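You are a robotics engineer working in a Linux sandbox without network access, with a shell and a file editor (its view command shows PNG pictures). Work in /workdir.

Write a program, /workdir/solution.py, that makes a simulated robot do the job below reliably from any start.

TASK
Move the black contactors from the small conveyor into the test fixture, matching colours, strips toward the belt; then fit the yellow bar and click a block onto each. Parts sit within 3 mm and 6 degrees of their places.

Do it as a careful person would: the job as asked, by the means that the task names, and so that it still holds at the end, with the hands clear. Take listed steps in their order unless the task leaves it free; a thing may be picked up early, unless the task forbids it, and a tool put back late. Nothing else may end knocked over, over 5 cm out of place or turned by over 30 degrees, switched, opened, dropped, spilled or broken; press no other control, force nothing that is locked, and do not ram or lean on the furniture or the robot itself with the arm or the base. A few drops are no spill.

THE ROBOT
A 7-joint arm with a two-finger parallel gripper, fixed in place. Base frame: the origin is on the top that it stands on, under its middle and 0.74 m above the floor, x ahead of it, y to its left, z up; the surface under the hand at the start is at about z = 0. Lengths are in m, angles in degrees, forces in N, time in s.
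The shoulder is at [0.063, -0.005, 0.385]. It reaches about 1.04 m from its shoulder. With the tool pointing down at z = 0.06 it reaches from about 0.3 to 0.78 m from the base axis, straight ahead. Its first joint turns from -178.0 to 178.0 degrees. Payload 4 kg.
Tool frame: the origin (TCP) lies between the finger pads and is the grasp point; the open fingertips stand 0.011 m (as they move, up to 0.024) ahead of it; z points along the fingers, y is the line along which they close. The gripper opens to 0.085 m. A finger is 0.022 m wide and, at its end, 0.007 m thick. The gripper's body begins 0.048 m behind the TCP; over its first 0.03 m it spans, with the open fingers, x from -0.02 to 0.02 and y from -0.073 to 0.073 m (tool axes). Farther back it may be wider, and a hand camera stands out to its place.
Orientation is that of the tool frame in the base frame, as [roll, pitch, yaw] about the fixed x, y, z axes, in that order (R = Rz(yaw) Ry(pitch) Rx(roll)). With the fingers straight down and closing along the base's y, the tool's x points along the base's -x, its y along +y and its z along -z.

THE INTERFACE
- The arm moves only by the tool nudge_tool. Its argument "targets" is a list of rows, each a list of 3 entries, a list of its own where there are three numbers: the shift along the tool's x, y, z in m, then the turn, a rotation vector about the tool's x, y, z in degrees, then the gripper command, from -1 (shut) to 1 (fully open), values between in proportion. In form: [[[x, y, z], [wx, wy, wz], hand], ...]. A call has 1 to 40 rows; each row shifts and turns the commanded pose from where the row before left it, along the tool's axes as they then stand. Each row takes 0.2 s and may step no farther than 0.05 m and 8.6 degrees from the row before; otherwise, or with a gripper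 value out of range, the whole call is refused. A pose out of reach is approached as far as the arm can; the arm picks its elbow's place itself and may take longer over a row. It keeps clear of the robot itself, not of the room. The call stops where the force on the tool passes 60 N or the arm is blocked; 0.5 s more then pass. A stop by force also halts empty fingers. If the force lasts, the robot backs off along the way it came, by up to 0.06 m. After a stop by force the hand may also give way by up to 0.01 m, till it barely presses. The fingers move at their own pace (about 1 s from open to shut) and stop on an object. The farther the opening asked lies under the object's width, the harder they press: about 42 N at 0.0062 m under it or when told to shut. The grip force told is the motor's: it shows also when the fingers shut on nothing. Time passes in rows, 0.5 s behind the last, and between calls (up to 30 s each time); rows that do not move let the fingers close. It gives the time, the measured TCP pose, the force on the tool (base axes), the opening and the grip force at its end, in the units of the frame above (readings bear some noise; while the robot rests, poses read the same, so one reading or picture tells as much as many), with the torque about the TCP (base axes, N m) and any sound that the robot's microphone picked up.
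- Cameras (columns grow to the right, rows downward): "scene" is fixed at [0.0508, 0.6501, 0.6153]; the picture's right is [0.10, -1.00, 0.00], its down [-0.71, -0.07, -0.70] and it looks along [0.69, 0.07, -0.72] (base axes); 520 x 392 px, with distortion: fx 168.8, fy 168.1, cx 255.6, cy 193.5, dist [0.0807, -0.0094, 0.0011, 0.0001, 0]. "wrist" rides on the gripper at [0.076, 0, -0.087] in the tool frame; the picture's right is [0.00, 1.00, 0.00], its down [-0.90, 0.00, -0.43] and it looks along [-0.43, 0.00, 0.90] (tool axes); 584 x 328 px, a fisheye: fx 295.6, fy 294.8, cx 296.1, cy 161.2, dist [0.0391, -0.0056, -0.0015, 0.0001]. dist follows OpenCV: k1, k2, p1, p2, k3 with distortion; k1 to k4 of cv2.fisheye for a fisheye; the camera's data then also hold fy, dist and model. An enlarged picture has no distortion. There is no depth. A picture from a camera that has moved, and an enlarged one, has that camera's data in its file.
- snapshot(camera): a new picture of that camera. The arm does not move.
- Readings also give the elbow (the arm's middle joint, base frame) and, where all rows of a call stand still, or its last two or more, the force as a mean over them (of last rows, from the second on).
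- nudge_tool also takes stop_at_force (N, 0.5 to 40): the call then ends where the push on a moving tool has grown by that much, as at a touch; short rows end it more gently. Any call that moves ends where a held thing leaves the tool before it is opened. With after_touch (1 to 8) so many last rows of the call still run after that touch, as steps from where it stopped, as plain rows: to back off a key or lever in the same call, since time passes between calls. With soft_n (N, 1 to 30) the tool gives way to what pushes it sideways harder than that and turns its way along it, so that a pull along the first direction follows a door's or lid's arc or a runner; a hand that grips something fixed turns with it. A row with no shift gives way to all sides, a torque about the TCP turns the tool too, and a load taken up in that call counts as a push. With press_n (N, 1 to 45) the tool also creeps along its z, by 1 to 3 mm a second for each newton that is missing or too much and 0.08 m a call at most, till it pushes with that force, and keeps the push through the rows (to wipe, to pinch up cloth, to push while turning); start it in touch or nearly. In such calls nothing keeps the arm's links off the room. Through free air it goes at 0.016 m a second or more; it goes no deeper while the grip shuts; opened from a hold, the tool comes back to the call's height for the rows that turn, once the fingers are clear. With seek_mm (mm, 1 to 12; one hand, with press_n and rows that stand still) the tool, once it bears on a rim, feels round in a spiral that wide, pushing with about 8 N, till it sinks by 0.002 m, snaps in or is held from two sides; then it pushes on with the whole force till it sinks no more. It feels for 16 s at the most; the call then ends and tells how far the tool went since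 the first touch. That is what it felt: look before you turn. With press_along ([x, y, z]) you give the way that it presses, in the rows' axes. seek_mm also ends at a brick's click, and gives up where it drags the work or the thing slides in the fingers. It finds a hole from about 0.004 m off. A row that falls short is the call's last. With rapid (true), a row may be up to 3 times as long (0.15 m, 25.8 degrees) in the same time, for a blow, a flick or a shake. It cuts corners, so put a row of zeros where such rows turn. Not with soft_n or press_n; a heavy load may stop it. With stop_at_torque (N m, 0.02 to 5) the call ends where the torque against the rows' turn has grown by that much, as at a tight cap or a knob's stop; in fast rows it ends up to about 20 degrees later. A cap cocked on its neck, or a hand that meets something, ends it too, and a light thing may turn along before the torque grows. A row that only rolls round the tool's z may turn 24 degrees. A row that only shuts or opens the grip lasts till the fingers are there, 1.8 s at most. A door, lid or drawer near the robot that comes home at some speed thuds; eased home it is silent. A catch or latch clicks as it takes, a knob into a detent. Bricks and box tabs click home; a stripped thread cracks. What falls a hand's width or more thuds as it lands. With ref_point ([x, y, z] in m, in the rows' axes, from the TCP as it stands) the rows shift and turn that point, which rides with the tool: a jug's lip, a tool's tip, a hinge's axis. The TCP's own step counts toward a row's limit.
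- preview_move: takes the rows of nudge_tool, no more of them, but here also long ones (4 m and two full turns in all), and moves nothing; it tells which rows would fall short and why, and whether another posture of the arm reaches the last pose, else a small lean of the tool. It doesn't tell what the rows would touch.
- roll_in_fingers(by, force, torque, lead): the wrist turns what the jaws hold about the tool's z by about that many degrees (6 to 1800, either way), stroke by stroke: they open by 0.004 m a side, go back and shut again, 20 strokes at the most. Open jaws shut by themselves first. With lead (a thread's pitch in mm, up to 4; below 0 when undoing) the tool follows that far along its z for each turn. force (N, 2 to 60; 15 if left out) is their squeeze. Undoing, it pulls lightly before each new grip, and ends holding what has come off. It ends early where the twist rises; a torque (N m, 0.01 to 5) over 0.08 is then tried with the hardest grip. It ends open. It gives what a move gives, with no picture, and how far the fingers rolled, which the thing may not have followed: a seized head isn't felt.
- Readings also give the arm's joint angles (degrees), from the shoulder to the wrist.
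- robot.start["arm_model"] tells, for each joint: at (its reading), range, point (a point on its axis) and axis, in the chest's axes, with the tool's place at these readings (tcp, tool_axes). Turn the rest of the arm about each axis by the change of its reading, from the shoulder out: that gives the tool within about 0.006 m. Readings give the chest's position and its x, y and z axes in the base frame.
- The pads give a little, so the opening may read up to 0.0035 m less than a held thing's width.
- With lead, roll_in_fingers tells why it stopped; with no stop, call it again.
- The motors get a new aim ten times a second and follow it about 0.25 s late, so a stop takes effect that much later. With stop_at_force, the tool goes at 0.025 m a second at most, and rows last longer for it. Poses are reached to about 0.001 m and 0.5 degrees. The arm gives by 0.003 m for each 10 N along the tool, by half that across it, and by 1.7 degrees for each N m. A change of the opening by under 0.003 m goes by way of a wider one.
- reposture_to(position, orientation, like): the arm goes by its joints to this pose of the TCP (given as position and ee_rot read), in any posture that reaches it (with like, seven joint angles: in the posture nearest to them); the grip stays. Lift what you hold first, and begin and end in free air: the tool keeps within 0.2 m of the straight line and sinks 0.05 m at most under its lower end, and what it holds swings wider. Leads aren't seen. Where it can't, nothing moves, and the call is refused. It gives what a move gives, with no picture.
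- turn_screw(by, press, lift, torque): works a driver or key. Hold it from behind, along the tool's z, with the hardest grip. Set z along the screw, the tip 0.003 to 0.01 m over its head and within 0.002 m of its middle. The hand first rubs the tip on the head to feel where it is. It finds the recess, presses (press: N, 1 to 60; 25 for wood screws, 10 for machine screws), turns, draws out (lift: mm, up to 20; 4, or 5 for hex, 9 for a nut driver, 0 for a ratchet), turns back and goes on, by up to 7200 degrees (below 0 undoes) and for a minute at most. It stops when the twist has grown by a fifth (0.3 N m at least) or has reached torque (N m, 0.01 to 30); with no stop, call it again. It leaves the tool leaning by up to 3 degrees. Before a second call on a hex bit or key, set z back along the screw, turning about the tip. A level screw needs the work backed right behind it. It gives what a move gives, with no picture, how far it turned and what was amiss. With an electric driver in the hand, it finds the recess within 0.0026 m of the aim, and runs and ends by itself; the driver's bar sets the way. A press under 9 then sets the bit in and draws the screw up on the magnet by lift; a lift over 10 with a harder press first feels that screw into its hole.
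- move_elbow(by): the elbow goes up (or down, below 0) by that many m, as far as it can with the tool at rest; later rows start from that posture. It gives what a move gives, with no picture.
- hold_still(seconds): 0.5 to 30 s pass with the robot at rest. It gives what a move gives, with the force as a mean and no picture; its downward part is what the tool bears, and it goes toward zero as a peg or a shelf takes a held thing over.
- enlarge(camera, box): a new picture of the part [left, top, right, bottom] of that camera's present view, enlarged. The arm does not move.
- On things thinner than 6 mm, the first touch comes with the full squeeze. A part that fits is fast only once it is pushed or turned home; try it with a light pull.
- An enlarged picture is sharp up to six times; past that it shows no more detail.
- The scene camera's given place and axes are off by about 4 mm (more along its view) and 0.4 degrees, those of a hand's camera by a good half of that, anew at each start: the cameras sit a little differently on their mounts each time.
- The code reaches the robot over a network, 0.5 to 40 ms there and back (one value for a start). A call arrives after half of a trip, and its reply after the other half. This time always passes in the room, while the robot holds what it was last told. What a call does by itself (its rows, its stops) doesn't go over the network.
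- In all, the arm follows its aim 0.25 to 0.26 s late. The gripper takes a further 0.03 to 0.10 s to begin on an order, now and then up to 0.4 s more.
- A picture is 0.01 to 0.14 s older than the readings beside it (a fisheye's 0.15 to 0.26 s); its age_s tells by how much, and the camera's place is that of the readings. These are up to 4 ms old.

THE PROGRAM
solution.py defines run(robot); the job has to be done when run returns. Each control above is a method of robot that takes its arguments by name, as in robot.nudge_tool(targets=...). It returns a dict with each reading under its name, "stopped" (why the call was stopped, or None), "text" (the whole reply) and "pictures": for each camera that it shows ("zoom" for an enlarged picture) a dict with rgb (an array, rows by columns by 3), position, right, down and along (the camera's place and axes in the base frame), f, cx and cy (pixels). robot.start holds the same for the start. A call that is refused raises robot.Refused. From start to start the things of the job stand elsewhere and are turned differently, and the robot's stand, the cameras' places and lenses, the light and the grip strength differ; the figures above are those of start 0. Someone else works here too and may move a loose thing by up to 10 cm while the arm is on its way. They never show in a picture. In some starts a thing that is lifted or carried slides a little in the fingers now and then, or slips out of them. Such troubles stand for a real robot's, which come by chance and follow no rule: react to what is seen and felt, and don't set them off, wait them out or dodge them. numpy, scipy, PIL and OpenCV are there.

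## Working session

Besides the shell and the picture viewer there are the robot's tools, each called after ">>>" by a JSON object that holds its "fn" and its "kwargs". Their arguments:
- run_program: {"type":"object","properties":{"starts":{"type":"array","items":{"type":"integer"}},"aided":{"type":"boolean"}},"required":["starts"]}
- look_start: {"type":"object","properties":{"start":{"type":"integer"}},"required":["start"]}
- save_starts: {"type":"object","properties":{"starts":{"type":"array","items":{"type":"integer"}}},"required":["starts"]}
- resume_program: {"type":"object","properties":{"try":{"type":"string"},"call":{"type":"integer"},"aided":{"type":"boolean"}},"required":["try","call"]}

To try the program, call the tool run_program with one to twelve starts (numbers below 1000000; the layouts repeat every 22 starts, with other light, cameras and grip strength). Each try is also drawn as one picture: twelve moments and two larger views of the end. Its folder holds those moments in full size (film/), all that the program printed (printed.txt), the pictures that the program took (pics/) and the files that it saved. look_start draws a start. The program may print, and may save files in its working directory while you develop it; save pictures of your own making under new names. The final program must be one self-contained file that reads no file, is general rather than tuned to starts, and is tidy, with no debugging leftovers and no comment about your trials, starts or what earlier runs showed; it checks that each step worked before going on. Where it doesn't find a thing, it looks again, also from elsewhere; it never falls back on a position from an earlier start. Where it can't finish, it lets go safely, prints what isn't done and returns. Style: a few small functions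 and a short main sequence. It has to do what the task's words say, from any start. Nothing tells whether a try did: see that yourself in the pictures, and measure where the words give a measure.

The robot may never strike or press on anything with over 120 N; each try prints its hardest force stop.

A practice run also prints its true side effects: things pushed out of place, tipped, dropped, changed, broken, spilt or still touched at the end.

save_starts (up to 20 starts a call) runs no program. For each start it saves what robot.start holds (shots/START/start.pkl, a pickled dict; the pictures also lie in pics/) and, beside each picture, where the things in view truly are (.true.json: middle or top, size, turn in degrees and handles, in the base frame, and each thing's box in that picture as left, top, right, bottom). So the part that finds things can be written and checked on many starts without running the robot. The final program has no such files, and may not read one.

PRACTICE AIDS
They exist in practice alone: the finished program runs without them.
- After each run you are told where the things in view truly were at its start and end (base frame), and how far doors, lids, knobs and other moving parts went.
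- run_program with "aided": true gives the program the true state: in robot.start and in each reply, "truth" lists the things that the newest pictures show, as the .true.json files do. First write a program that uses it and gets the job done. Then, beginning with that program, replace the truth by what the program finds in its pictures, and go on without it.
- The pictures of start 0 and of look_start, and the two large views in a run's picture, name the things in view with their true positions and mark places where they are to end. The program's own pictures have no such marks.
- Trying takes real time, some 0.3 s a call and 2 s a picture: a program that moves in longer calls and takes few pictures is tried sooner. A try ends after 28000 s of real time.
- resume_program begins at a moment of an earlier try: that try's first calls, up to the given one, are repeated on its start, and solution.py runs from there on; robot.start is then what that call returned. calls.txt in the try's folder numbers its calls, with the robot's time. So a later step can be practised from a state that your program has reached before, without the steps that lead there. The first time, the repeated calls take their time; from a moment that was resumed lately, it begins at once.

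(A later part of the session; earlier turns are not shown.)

View /workdir/dev/tmp_m.png

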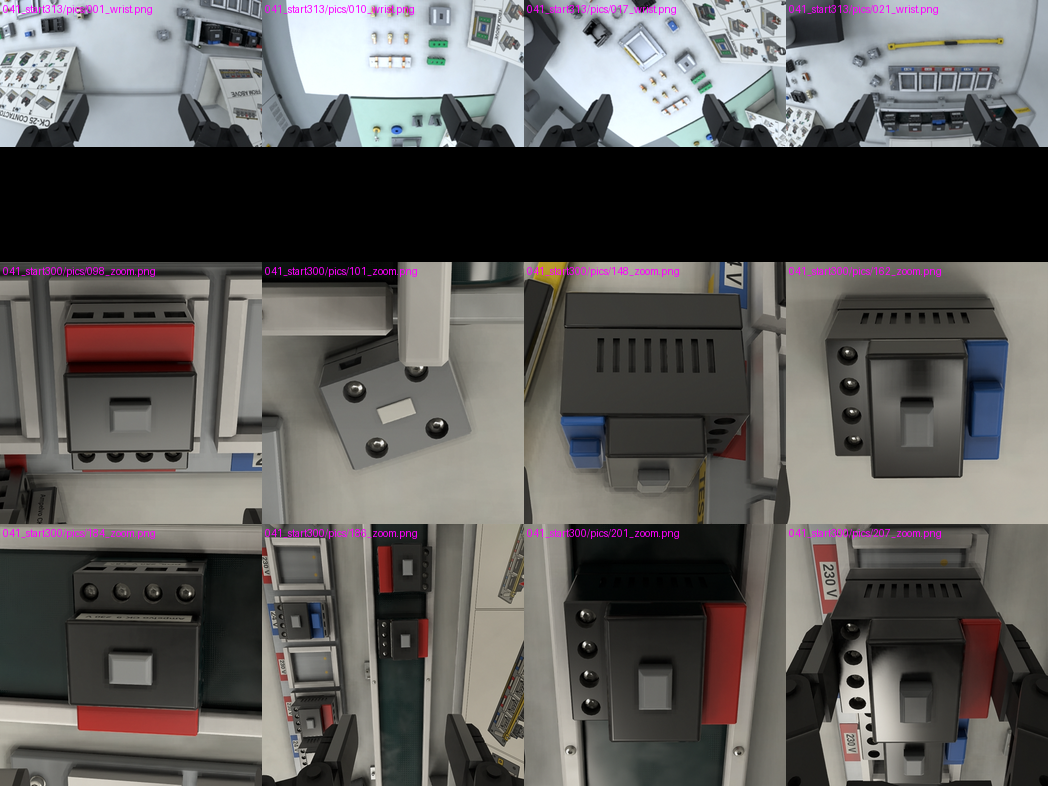

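>>> {"fn": "run_program", "kwargs": {"starts": [1017,2583,7741,13006,28450,51923,90412,134778,260135,407369,655204,918871]}}

```text
start 1017: the program ran to its end; ended at 512 s after 232 calls; force stops 0; side effects: none; picture: runs/042_start1017/film.png
truly, at the start (base frame, m): low volt contactor middle [0.421, 0.337, 0.091], turned -82.0 degrees; mini contactor middle [0.421, 0.423, 0.091], turned -88.0 degrees; low volt contactor middle [0.42, 0.505, 0.091], turned 91.0 degrees; mini contactor middle [0.416, 0.57, 0.091], turned -90.0 degrees; mini contactor middle [0.417, 0.701, 0.091], turned 93.0 degrees; clamping bar middle [0.149, 0.537, 0.013], turned -85.0 degrees; auxiliary block middle [0.185, 0.285, 0.012], turned -74.0 degrees; auxiliary block middle [0.211, 0.224, 0.012], turned -117.0 degrees; auxiliary block middle [0.291, 0.276, 0.012], turned -39.0 degrees; auxiliary block middle [0.364, 0.262, 0.012], turned -88.0 degrees; auxiliary block middle [0.446, 0.196, 0.012], turned -80.0 degrees; leaflet middle [0.584, 0.535, 0.243], turned -90.0 degrees
truly, at the end (base frame, m): low volt contactor middle [0.29, 0.398, 0.041], turned -90.0 degrees; mini contactor middle [0.29, 0.468, 0.041], turned -90.0 degrees; low volt contactor middle [0.29, 0.608, 0.041], turned -90.0 degrees; mini contactor middle [0.29, 0.678, 0.041], turned -90.0 degrees; mini contactor middle [0.29, 0.538, 0.041], turned -90.0 degrees; clamping bar middle [0.268, 0.538, 0.067], turned -90.0 degrees; auxiliary block middle [0.29, 0.678, 0.079], turned -90.0 degrees; auxiliary block middle [0.29, 0.468, 0.079], turned 90.0 degrees; auxiliary block middle [0.29, 0.398, 0.079], turned -90.0 degrees; auxiliary block middle [0.29, 0.538, 0.079],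 turned 90.0 degrees; auxiliary block middle [0.29, 0.608, 0.079], turned -90.0 degrees; leaflet middle [0.584, 0.535, 0.243], turned -90.0 degrees
Done: loading the contactors.
Done: fitting the bar.
Done: clicking on the blocks.
Done: the final check.

start 2583: the program ran to its end; ended at 519 s after 229 calls; force stops 0; side effects: none; picture: runs/042_start2583/film.png
truly, at the start (base frame, m): low volt contactor middle [0.423, 0.347, 0.091], turned -89.0 degrees; mini contactor middle [0.416, 0.413, 0.091], turned -91.0 degrees; low volt contactor middle [0.421, 0.522, 0.091], turned 89.0 degrees; mini contactor middle [0.42, 0.587, 0.091], turned -89.0 degrees; mini contactor middle [0.416, 0.659, 0.091], turned 92.0 degrees; clamping bar middle [0.138, 0.532, 0.013], turned -84.0 degrees; auxiliary block middle [0.157, 0.279, 0.012], turned -79.0 degrees; auxiliary block middle [0.232, 0.158, 0.012], turned -74.0 degrees; auxiliary block middle [0.241, 0.266, 0.012], turned -30.0 degrees; auxiliary block middle [0.337, 0.292, 0.012], turned -70.0 degrees; auxiliary block middle [0.355, 0.226, 0.012], turned -78.0 degrees
truly, at the end (base frame, m): low volt contactor middle [0.29, 0.398, 0.041], turned -90.0 degrees; mini contactor middle [0.29, 0.539, 0.041], turned -90.0 degrees; low volt contactor middle [0.29, 0.608, 0.041], turned -90.0 degrees; mini contactor middle [0.29, 0.678, 0.041], turned -90.0 degrees; mini contactor middle [0.29, 0.468, 0.041], turned -90.0 degrees; clamping bar middle [0.268, 0.538, 0.067], turned -90.0 degrees; auxiliary block middle [0.29, 0.539, 0.079], turned -90.0 degrees; auxiliary block middle [0.29, 0.468, 0.079], turned 90.0 degrees; auxiliary block middle [0.29, 0.678, 0.079], turned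 -90.0 degrees; auxiliary block middle [0.29, 0.398, 0.079], turned -90.0 degrees; auxiliary block middle [0.29, 0.608, 0.079], turned -90.0 degrees; leaflet middle [0.582, 0.521, 0.243], turned -91.0 degrees
Done: loading the contactors.
Done: fitting the bar.
Done: clicking on the blocks.
Done: the final check.

start 7741: the program ran to its end; ended at 522 s after 229 calls; force stops 0; side effects: none; picture: runs/042_start7741/film.png
truly, at the start (base frame, m): low volt contactor middle [0.538, -0.056, 0.091], turned -134.0 degrees; mini contactor middle [0.596, 0.002, 0.091], turned -137.0 degrees; low volt contactor middle [0.667, 0.078, 0.091], turned 43.0 degrees; mini contactor middle [0.717, 0.122, 0.091], turned -135.0 degrees; mini contactor middle [0.766, 0.178, 0.091], turned 45.0 degrees; clamping bar middle [0.468, 0.273, 0.013], turned -124.0 degrees; auxiliary block middle [0.32, 0.066, 0.012], turned -149.0 degrees; auxiliary block middle [0.265, 0.139, 0.012], turned -180.0 degrees; auxiliary block middle [0.438, -0.044, 0.012], turned -33.0 degrees; auxiliary block middle [0.345, -0.046, 0.012], turned -155.0 degrees; auxiliary block middle [0.402, -0.122, 0.012], turned -169.0 degrees; leaflet middle [0.784, -0.045, 0.243], turned -135.0 degrees; contact carrier middle [0.2, -0.316, 0.017], turned -133.0 degrees
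truly, at the end (base frame, m): low volt contactor middle [0.487, 0.076, 0.041], turned -135.0 degrees; mini contactor middle [0.536, 0.125, 0.041], turned -135.0 degrees; low volt contactor middle [0.635, 0.224, 0.041], turned -135.0 degrees; mini contactor middle [0.685, 0.274, 0.041], turned -135.0 degrees; mini contactor middle [0.586, 0.175, 0.041], turned -135.0 degrees; clamping bar middle [0.569, 0.19, 0.067], turned -135.0 degrees; auxiliary block middle [0.536, 0.125, 0.079], turned 45.0 degrees; auxiliary block middle [0.635, 0.224, 0.079], turned -135.0 degrees; auxiliary block middle [0.487, 0.076, 0.079], turned 45.0 degrees; auxiliary block middle [0.586, 0.175, 0.079], turned -135.0 degrees; auxiliary block middle [0.685, 0.274, 0.079], turned -135.0 degrees; leaflet middle [0.784, -0.045, 0.243], turned -135.0 degrees
Done: loading the contactors.
Done: fitting the bar.
Done: clicking on the blocks.
Done: the final check.

start 13006: the program ran to its end; ended at 488 s after 232 calls; force stops 0; side effects: none; picture: runs/042_start13006/film.png
truly, at the start (base frame, m): low volt contactor middle [0.42, 0.341, 0.091], turned -89.0 degrees; mini contactor middle [0.42, 0.423, 0.091], turned -91.0 degrees; low volt contactor middle [0.42, 0.505, 0.091], turned 91.0 degrees; mini contactor middle [0.421, 0.584, 0.091], turned -91.0 degrees; mini contactor middle [0.42, 0.669, 0.091], turned 89.0 degrees; clamping bar middle [0.188, 0.621, 0.013], turned -90.0 degrees; auxiliary block middle [0.173, 0.351, 0.012], turned -49.0 degrees; auxiliary block middle [0.207, 0.231, 0.012], turned -62.0 degrees; auxiliary block middle [0.276, 0.268, 0.012], turned -26.0 degrees; auxiliary block middle [0.226, 0.163, 0.012], turned -110.0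 degrees; auxiliary block middle [0.475, 0.222, 0.012], turned -122.0 degrees; leaflet middle [0.59, 0.53, 0.243], turned -90.0 degrees
truly, at the end (base frame, m): low volt contactor middle [0.29, 0.398, 0.041], turned -90.0 degrees; mini contactor middle [0.29, 0.469, 0.041], turned -90.0 degrees; low volt contactor middle [0.29, 0.608, 0.041], turned -90.0 degrees; mini contactor middle [0.29, 0.678, 0.041], turned -90.0 degrees; mini contactor middle [0.289, 0.538, 0.041], turned -90.0 degrees; clamping bar middle [0.268, 0.538, 0.067], turned -90.0 degrees; auxiliary block middle [0.289, 0.538, 0.079], turned -90.0 degrees; auxiliary block middle [0.29, 0.469, 0.079], turned 90.0 degrees; auxiliary block middle [0.29, 0.678, 0.079], turned 90.0 degrees; auxiliary block middle [0.29, 0.398, 0.079], turned -90.0 degrees; auxiliary block middle [0.29, 0.608, 0.079], turned -90.0 degrees; leaflet middle [0.59, 0.53, 0.243], turned -90.0 degrees
Done: loading the contactors.
Done: fitting the bar.
Done: clicking on the blocks.
Done: the final check.

start 28450: the program ran to its end; ended at 526 s after 236 calls; force stops 0; side effects: none; picture: runs/042_start28450/film.png
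truly, at the start (base frame, m): low volt contactor middle [0.42, 0.341, 0.091], turned -89.0 degrees; mini contactor middle [0.42, 0.423, 0.091], turned -91.0 degrees; low volt contactor middle [0.42, 0.505, 0.091], turned 91.0 degrees; mini contactor middle [0.421, 0.584, 0.091], turned -91.0 degrees; mini contactor middle [0.42, 0.669, 0.091], turned 89.0 degrees; clamping bar middle [0.188, 0.621, 0.013], turned -90.0 degrees; auxiliary block middle [0.173, 0.351, 0.012], turned -49.0 degrees; auxiliary block middle [0.207, 0.231, 0.012], turned -62.0 degrees; auxiliary block middle [0.276, 0.268, 0.012], turned -26.0 degrees; auxiliary block middle [0.226, 0.163, 0.012], turned -110.0 degrees; auxiliary block middle [0.475, 0.222, 0.012], turned -122.0 degrees
truly, at the end (base frame, m): low volt contactor middle [0.289, 0.398, 0.041], turned -90.0 degrees; mini contactor middle [0.29, 0.468, 0.041], turned -90.0 degrees; low volt contactor middle [0.29, 0.609, 0.041], turned -90.0 degrees; mini contactor middle [0.29, 0.678, 0.041], turned -91.0 degrees; mini contactor middle [0.29, 0.539, 0.041], turned -90.0 degrees; clamping bar middle [0.268, 0.538, 0.067], turned -90.0 degrees; auxiliary block middle [0.29, 0.539, 0.079], turned -90.0 degrees; auxiliary block middle [0.29, 0.468, 0.079], turned 90.0 degrees; auxiliary block middle [0.29, 0.678, 0.079], turned 90.0 degrees; auxiliary block middle [0.289, 0.398, 0.079], turned -90.0 degrees; auxiliary block middle [0.29, 0.609, 0.079], turned -90.0 degrees; leaflet middle [0.59, 0.53, 0.243], turned -90.0 degrees
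Done: loading the contactors.
Done: fitting the bar.
Done: clicking on the blocks.
Done: the final check.

start 51923: the program ran to its end; ended at 541 s after 236 calls; force stops 0; side effects: none; picture: runs/042_start51923/film.png
truly, at the start (base frame, m): low volt contactor middle [0.42, 0.341, 0.091], turned -89.0 degrees; mini contactor middle [0.42, 0.423, 0.091], turned -91.0 degrees; low volt contactor middle [0.42, 0.505, 0.091], turned 91.0 degrees; mini contactor middle [0.42, 0.578, 0.091], turned -89.0 degrees; mini contactor middle [0.42, 0.669, 0.091], turned 89.0 degrees; clamping bar middle [0.153, 0.594, 0.013], turned -89.0 degrees; auxiliary block middle [0.142, 0.33, 0.012], turned -80.0 degrees; auxiliary block middle [0.167, 0.217, 0.012], turned -129.0 degrees; auxiliary block middle [0.342, 0.281, 0.012], turned -10.0 degrees; auxiliary block middle [0.413, 0.224, 0.012], turned -97.0 degrees; auxiliary block middle [0.24, 0.267, 0.012], turned -68.0 degrees
truly, at the end (base frame, m): low volt contactor middle [0.29, 0.398, 0.041], turned -90.0 degrees; mini contactor middle [0.29, 0.469, 0.041], turned -90.0 degrees; low volt contactor middle [0.29, 0.608, 0.041], turned -90.0 degrees; mini contactor middle [0.29, 0.678, 0.041], turned -90.0 degrees; mini contactor middle [0.29, 0.538, 0.041], turned -90.0 degrees; clamping bar middle [0.267, 0.538, 0.067], turned -90.0 degrees; auxiliary block middle [0.29, 0.538, 0.079], turned 90.0 degrees; auxiliary block middle [0.29, 0.469, 0.079], turned -90.0 degrees; auxiliary block middle [0.29, 0.678, 0.079], turned 90.0 degrees; auxiliary block middle [0.29, 0.608, 0.079], turned -90.0 degrees; auxiliary block middle [0.29, 0.398, 0.079], turned -90.0 degrees; leaflet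 middle [0.585, 0.523, 0.243], turned -90.0 degrees
Done: loading the contactors.
Done: fitting the bar.
Done: clicking on the blocks.
Done: the final check.

start 90412: the program ran to its end; ended at 614 s after 251 calls; force stops 0; side effects: none; picture: runs/042_start90412/film.png
truly, at the start (base frame, m): low volt contactor middle [0.341, -0.42, 0.091], turned -179.0 degrees; mini contactor middle [0.424, -0.418, 0.091], turned 175.0 degrees; low volt contactor middle [0.506, -0.419, 0.091], turned -4.0 degrees; mini contactor middle [0.587, -0.42, 0.091], turned -179.0 degrees; mini contactor middle [0.66, -0.421, 0.091], turned 1.0 degrees; clamping bar middle [0.548, -0.161, 0.013], turned 175.0 degrees; auxiliary block middle [0.377, -0.09, 0.012], turned -171.0 degrees; auxiliary block middle [0.309, -0.131, 0.012], turned 161.0 degrees; auxiliary block middle [0.26, -0.26, 0.012], turned -95.0 degrees; auxiliary block middle [0.276, -0.205, 0.012], turned 169.0 degrees; auxiliary block middle [0.295, -0.343, 0.012], turned -160.0 degrees; leaflet middle [0.518, -0.587, 0.243], turned 180.0 degrees
truly, at the end (base frame, m): low volt contactor middle [0.608, -0.29, 0.041], turned -180.0 degrees; mini contactor middle [0.468, -0.29, 0.041], turned -180.0 degrees; low volt contactor middle [0.398, -0.29, 0.041], turned -180.0 degrees; mini contactor middle [0.678, -0.29, 0.041], turned 180.0 degrees; mini contactor middle [0.538, -0.29, 0.041], turned -180.0 degrees; clamping bar middle [0.537, -0.268, 0.067], turned -180.0 degrees; auxiliary block middle [0.538, -0.29, 0.079], turned 180.0 degrees; auxiliary block middle [0.468, -0.29, 0.079], turned 180.0 degrees; auxiliary block middle [0.608, -0.29, 0.079], turned -180.0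 degrees; auxiliary block middle [0.398, -0.29, 0.079], turned 180.0 degrees; auxiliary block middle [0.678, -0.29, 0.079], turned -180.0 degrees; leaflet middle [0.518, -0.587, 0.243], turned 180.0 degrees
Trying again: a part slipped out of the fingers.
Done: loading the contactors.
Done: fitting the bar.
Done: clicking on the blocks.
Done: the final check.

start 134778: the program ran to its end; ended at 504 s after 233 calls; force stops 0; side effects: none; picture: runs/042_start134778/film.png
truly, at the start (base frame, m): low volt contactor middle [0.535, -0.056, 0.091], turned -131.0 degrees; mini contactor middle [0.596, 0.002, 0.091], turned -137.0 degrees; low volt contactor middle [0.65, 0.06, 0.091], turned 45.0 degrees; mini contactor middle [0.724, 0.129, 0.091], turned -128.0 degrees; mini contactor middle [0.792, 0.2, 0.091], turned 48.0 degrees; clamping bar middle [0.48, 0.25, 0.013], turned -144.0 degrees; auxiliary block middle [0.335, 0.048, 0.012], turned -137.0 degrees; auxiliary block middle [0.28, -0.003, 0.012], turned -137.0 degrees; auxiliary block middle [0.423, -0.025, 0.012], turned -38.0 degrees; auxiliary block middle [0.254, 0.038, 0.012], turned -138.0 degrees; auxiliary block middle [0.407, -0.127, 0.012], turned -123.0 degrees; leaflet middle [0.784, -0.045, 0.243], turned -135.0 degrees
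truly, at the end (base frame, m): low volt contactor middle [0.486, 0.076, 0.041], turned -135.0 degrees; mini contactor middle [0.685, 0.274, 0.041], turned -135.0 degrees; low volt contactor middle [0.635, 0.224, 0.041], turned -135.0 degrees; mini contactor middle [0.585, 0.175, 0.041], turned -135.0 degrees; mini contactor middle [0.536, 0.126, 0.041], turned -135.0 degrees; clamping bar middle [0.57, 0.191, 0.067], turned -135.0 degrees; auxiliary block middle [0.486, 0.076, 0.079], turned -135.0 degrees; auxiliary block middle [0.585, 0.175, 0.079], turned 46.0 degrees; auxiliary block middle [0.635, 0.224, 0.079], turned 45.0 degrees; auxiliary block middle [0.536, 0.126, 0.079], turned 45.0 degrees; auxiliary block middle [0.685, 0.274, 0.079], turned -135.0 degrees; leaflet middle [0.784, -0.045, 0.243], turned -135.0 degrees
Done: loading the contactors.
Done: fitting the bar.
Done: clicking on the blocks.
Done: the final check.

start 260135: the program ran to its end; ended at 551 s after 249 calls; force stops 0; side effects: none; picture: runs/042_start260135/film.png
truly, at the start (base frame, m): low volt contactor middle [0.42, 0.341, 0.091], turned -89.0 degrees; mini contactor middle [0.42, 0.407, 0.091], turned -82.0 degrees; low volt contactor middle [0.416, 0.503, 0.091], turned 90.0 degrees; mini contactor middle [0.416, 0.606, 0.091], turned -89.0 degrees; mini contactor middle [0.421, 0.685, 0.091], turned 82.0 degrees; clamping bar middle [0.169, 0.577, 0.013], turned -92.0 degrees; auxiliary block middle [0.161, 0.327, 0.012], turned -54.0 degrees; auxiliary block middle [0.101, 0.311, 0.012], turned -104.0 degrees; auxiliary block middle [0.22, 0.252, 0.012], turned -25.0 degrees; auxiliary block middle [0.225, 0.191, 0.012], turned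 -108.0 degrees; auxiliary block middle [0.387, 0.222, 0.012], turned -100.0 degrees; leaflet middle [0.587, 0.519, 0.243], turned -91.0 degrees
truly, at the end (base frame, m): low volt contactor middle [0.29, 0.398, 0.041], turned -90.0 degrees; mini contactor middle [0.29, 0.538, 0.041], turned -90.0 degrees; low volt contactor middle [0.289, 0.608, 0.041], turned -90.0 degrees; mini contactor middle [0.29, 0.678, 0.041], turned -90.0 degrees; mini contactor middle [0.289, 0.468, 0.041], turned -90.0 degrees; clamping bar middle [0.268, 0.539, 0.067], turned -90.0 degrees; auxiliary block middle [0.29, 0.398, 0.079], turned -90.0 degrees; auxiliary block middle [0.29, 0.538, 0.079], turned -90.0 degrees; auxiliary block middle [0.289, 0.468, 0.079], turned 90.0 degrees; auxiliary block middle [0.289, 0.608, 0.079], turned 90.0 degrees; auxiliary block middle [0.29, 0.678, 0.079], turned -90.0 degrees; leaflet middle [0.587, 0.519, 0.243], turned -91.0 degrees
Done: loading the contactors.
Done: fitting the bar.
Done: clicking on the blocks.
Done: the final check.

start 407369: the program ran to its end; ended at 529 s after 233 calls; force stops 0; side effects: none; picture: runs/042_start407369/film.png
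truly, at the start (base frame, m): low volt contactor middle [0.42, 0.341, 0.091], turned -89.0 degrees; mini contactor middle [0.418, 0.429, 0.091], turned -88.0 degrees; low volt contactor middle [0.42, 0.505, 0.091], turned 91.0 degrees; mini contactor middle [0.42, 0.578, 0.091], turned -93.0 degrees; mini contactor middle [0.42, 0.669, 0.091], turned 89.0 degrees; clamping bar middle [0.158, 0.549, 0.013], turned -105.0 degrees; auxiliary block middle [0.213, 0.29, 0.012], turned -112.0 degrees; auxiliary block middle [0.128, 0.215, 0.012], turned -82.0 degrees; auxiliary block middle [0.354, 0.28, 0.012], turned -32.0 degrees; auxiliary block middle [0.208, 0.22, 0.012], turned -82.0 degrees; auxiliary block middle [0.306, 0.176, 0.012], turned -73.0 degrees; leaflet middle [0.582, 0.536, 0.243], turned -91.0 degrees
truly, at the end (base frame, m): low volt contactor middle [0.29, 0.398, 0.041], turned -90.0 degrees; mini contactor middle [0.289, 0.678, 0.041], turned -90.0 degrees; low volt contactor middle [0.29, 0.608, 0.041], turned -90.0 degrees; mini contactor middle [0.29, 0.468, 0.041], turned -90.0 degrees; mini contactor middle [0.29, 0.539, 0.041], turned -90.0 degrees; clamping bar middle [0.268, 0.539, 0.067], turned -90.0 degrees; auxiliary block middle [0.29, 0.608, 0.079], turned -90.0 degrees; auxiliary block middle [0.289, 0.678, 0.079], turned 90.0 degrees; auxiliary block middle [0.29, 0.398, 0.079], turned 90.0 degrees; auxiliary block middle [0.29, 0.468, 0.079], turned 90.0 degrees; auxiliary block middle [0.29, 0.539, 0.079], turned -90.0 degrees; leaflet middle [0.582, 0.536, 0.243], turned -91.0 degrees
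Done: loading the contactors.
Done: fitting the bar.
Done: clicking on the blocks.
Done: the final check.

start 655204: the program ran to its end; ended at 506 s after 231 calls; force stops 0; side effects: none; picture: runs/042_start655204/film.png
truly, at the start (base frame, m): low volt contactor middle [0.42, 0.341, 0.091], turned -89.0 degrees; mini contactor middle [0.42, 0.423, 0.091], turned -91.0 degrees; low volt contactor middle [0.421, 0.496, 0.091], turned 96.0 degrees; mini contactor middle [0.424, 0.567, 0.091], turned -89.0 degrees; mini contactor middle [0.419, 0.705, 0.091], turned 87.0 degrees; clamping bar middle [0.147, 0.511, 0.013], turned -86.0 degrees; auxiliary block middle [0.213, 0.33, 0.012], turned -56.0 degrees; auxiliary block middle [0.219, 0.249, 0.012], turned -83.0 degrees; auxiliary block middle [0.36, 0.262, 0.012], turned 9.0 degrees; auxiliary block middle [0.303, 0.181, 0.012], turned -93.0 degrees; auxiliary block middle [0.286, 0.255, 0.012], turned -67.0 degrees; leaflet middle [0.587, 0.531, 0.243], turned -92.0 degrees
truly, at the end (base frame, m): low volt contactor middle [0.289, 0.398, 0.041], turned -90.0 degrees; mini contactor middle [0.29, 0.678, 0.041], turned -90.0 degrees; low volt contactor middle [0.289, 0.608, 0.041], turned -90.0 degrees; mini contactor middle [0.29, 0.538, 0.041], turned -90.0 degrees; mini contactor middle [0.29, 0.469, 0.041], turned -90.0 degrees; clamping bar middle [0.268, 0.537, 0.067], turned -90.0 degrees; auxiliary block middle [0.29, 0.469, 0.079], turned -90.0 degrees; auxiliary block middle [0.289, 0.398, 0.079], turned -90.0 degrees; auxiliary block middle [0.29, 0.678, 0.079], turned 90.0 degrees; auxiliary block middle [0.29, 0.538, 0.079], turned 90.0 degrees; auxiliary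 block middle [0.289, 0.608, 0.079], turned -90.0 degrees; leaflet middle [0.587, 0.531, 0.243], turned -92.0 degrees
Done: loading the contactors.
Done: fitting the bar.
Done: clicking on the blocks.
Done: the final check.

start 918871: the program ran to its end; ended at 623 s after 256 calls; force stops 0; side effects: none; picture: runs/042_start918871/film.png
truly, at the start (base frame, m): low volt contactor middle [0.538, -0.056, 0.091], turned -134.0 degrees; mini contactor middle [0.596, 0.002, 0.091], turned -137.0 degrees; low volt contactor middle [0.667, 0.078, 0.091], turned 43.0 degrees; mini contactor middle [0.717, 0.122, 0.091], turned -135.0 degrees; mini contactor middle [0.766, 0.178, 0.091], turned 45.0 degrees; clamping bar middle [0.468, 0.273, 0.013], turned -124.0 degrees; auxiliary block middle [0.32, 0.066, 0.012], turned -149.0 degrees; auxiliary block middle [0.265, 0.139, 0.012], turned -180.0 degrees; auxiliary block middle [0.438, -0.044, 0.012], turned -33.0 degrees; auxiliary block middle [0.345, -0.046, 0.012], turned -155.0 degrees; auxiliary block middle [0.402, -0.122, 0.012], turned -169.0 degrees; leaflet middle [0.784, -0.045, 0.243], turned -135.0 degrees
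truly, at the end (base frame, m): low volt contactor middle [0.487, 0.076, 0.041], turned -135.0 degrees; mini contactor middle [0.536, 0.126, 0.041], turned -135.0 degrees; low volt contactor middle [0.635, 0.224, 0.041], turned -135.0 degrees; mini contactor middle [0.684, 0.274, 0.041], turned -135.0 degrees; mini contactor middle [0.585, 0.176, 0.041], turned -135.0 degrees; clamping bar middle [0.57, 0.19, 0.067], turned -135.0 degrees; auxiliary block middle [0.487, 0.076, 0.079], turned -135.0 degrees; auxiliary block middle [0.536, 0.126, 0.079], turned -134.0 degrees; auxiliary block middle [0.684, 0.274, 0.079], turned 45.0 degrees; auxiliary block middle [0.635, 0.224, 0.079], turned -135.0 degrees; auxiliary block middle [0.585, 0.176, 0.079], turned -135.0 degrees; leaflet middle [0.784, -0.045, 0.243], turned -135.0 degrees
Done: loading the contactors.
Done: fitting the bar.
Trying again: the fingers did not get hold of a block.
Done: clicking on the blocks.
Done: the final check.
```

```bash
cd /workdir; cmp solution.py runs/042_start918871/solution.py && echo "final file = tested file"; grep -nE "truth|pickle|open\(|imwrite|imread|sleep|TODO|debug" solution.py; grep -h "Trying" runs/04[12]_*/printed.txt | sort | uniq -c; grep -l "Not done" runs/04[12]_*/printed.txt
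```

```text
final file = tested file
      1 Trying again: a block is not where it was.
      3 Trying again: a part slipped out of the fingers.
      1 Trying again: the fingers did not get hold of a block.
```

View /workdir/runs/042_start918871/film.png

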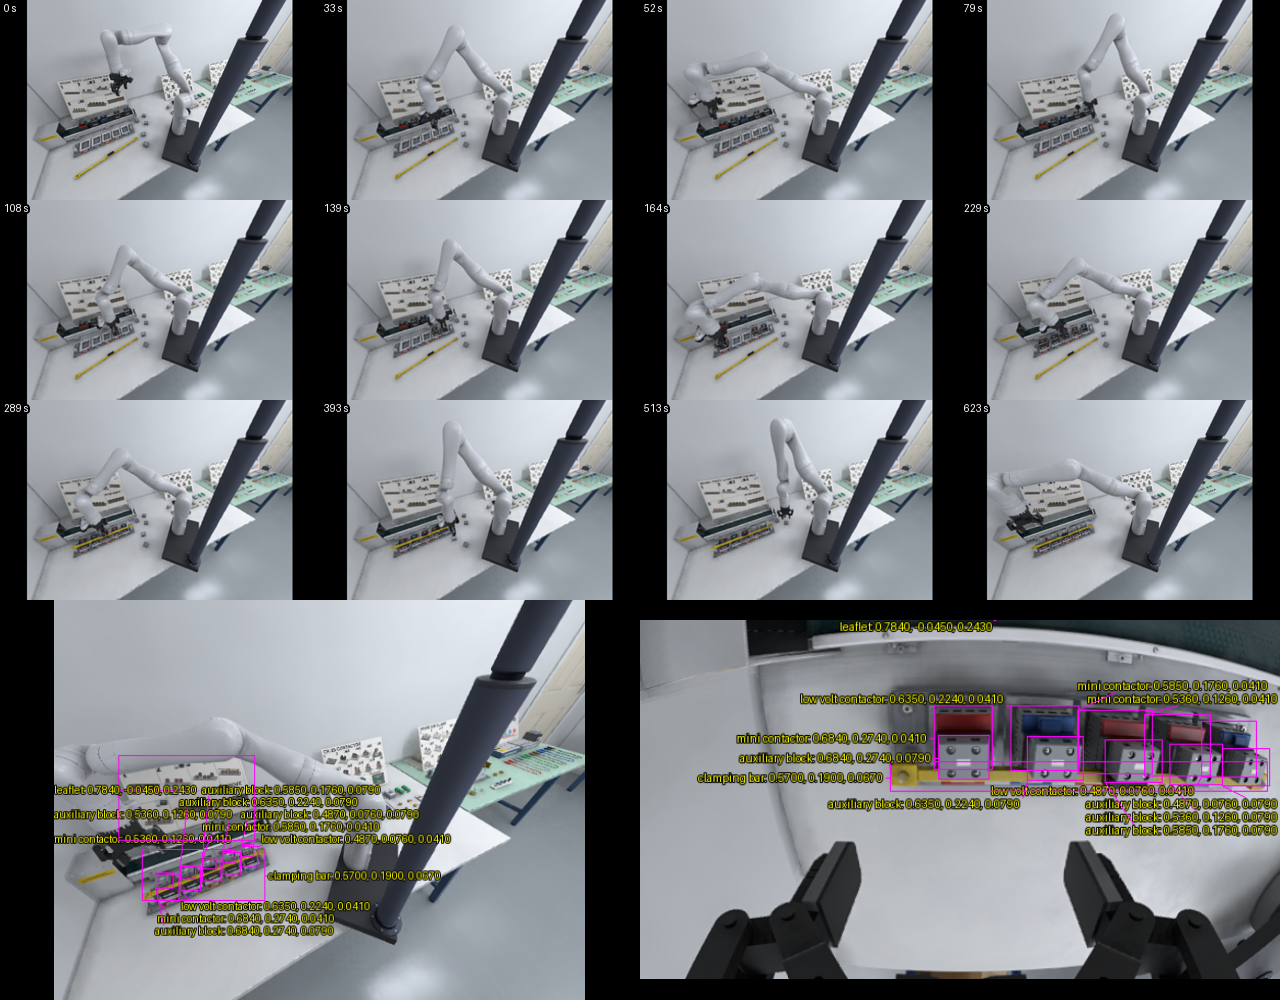

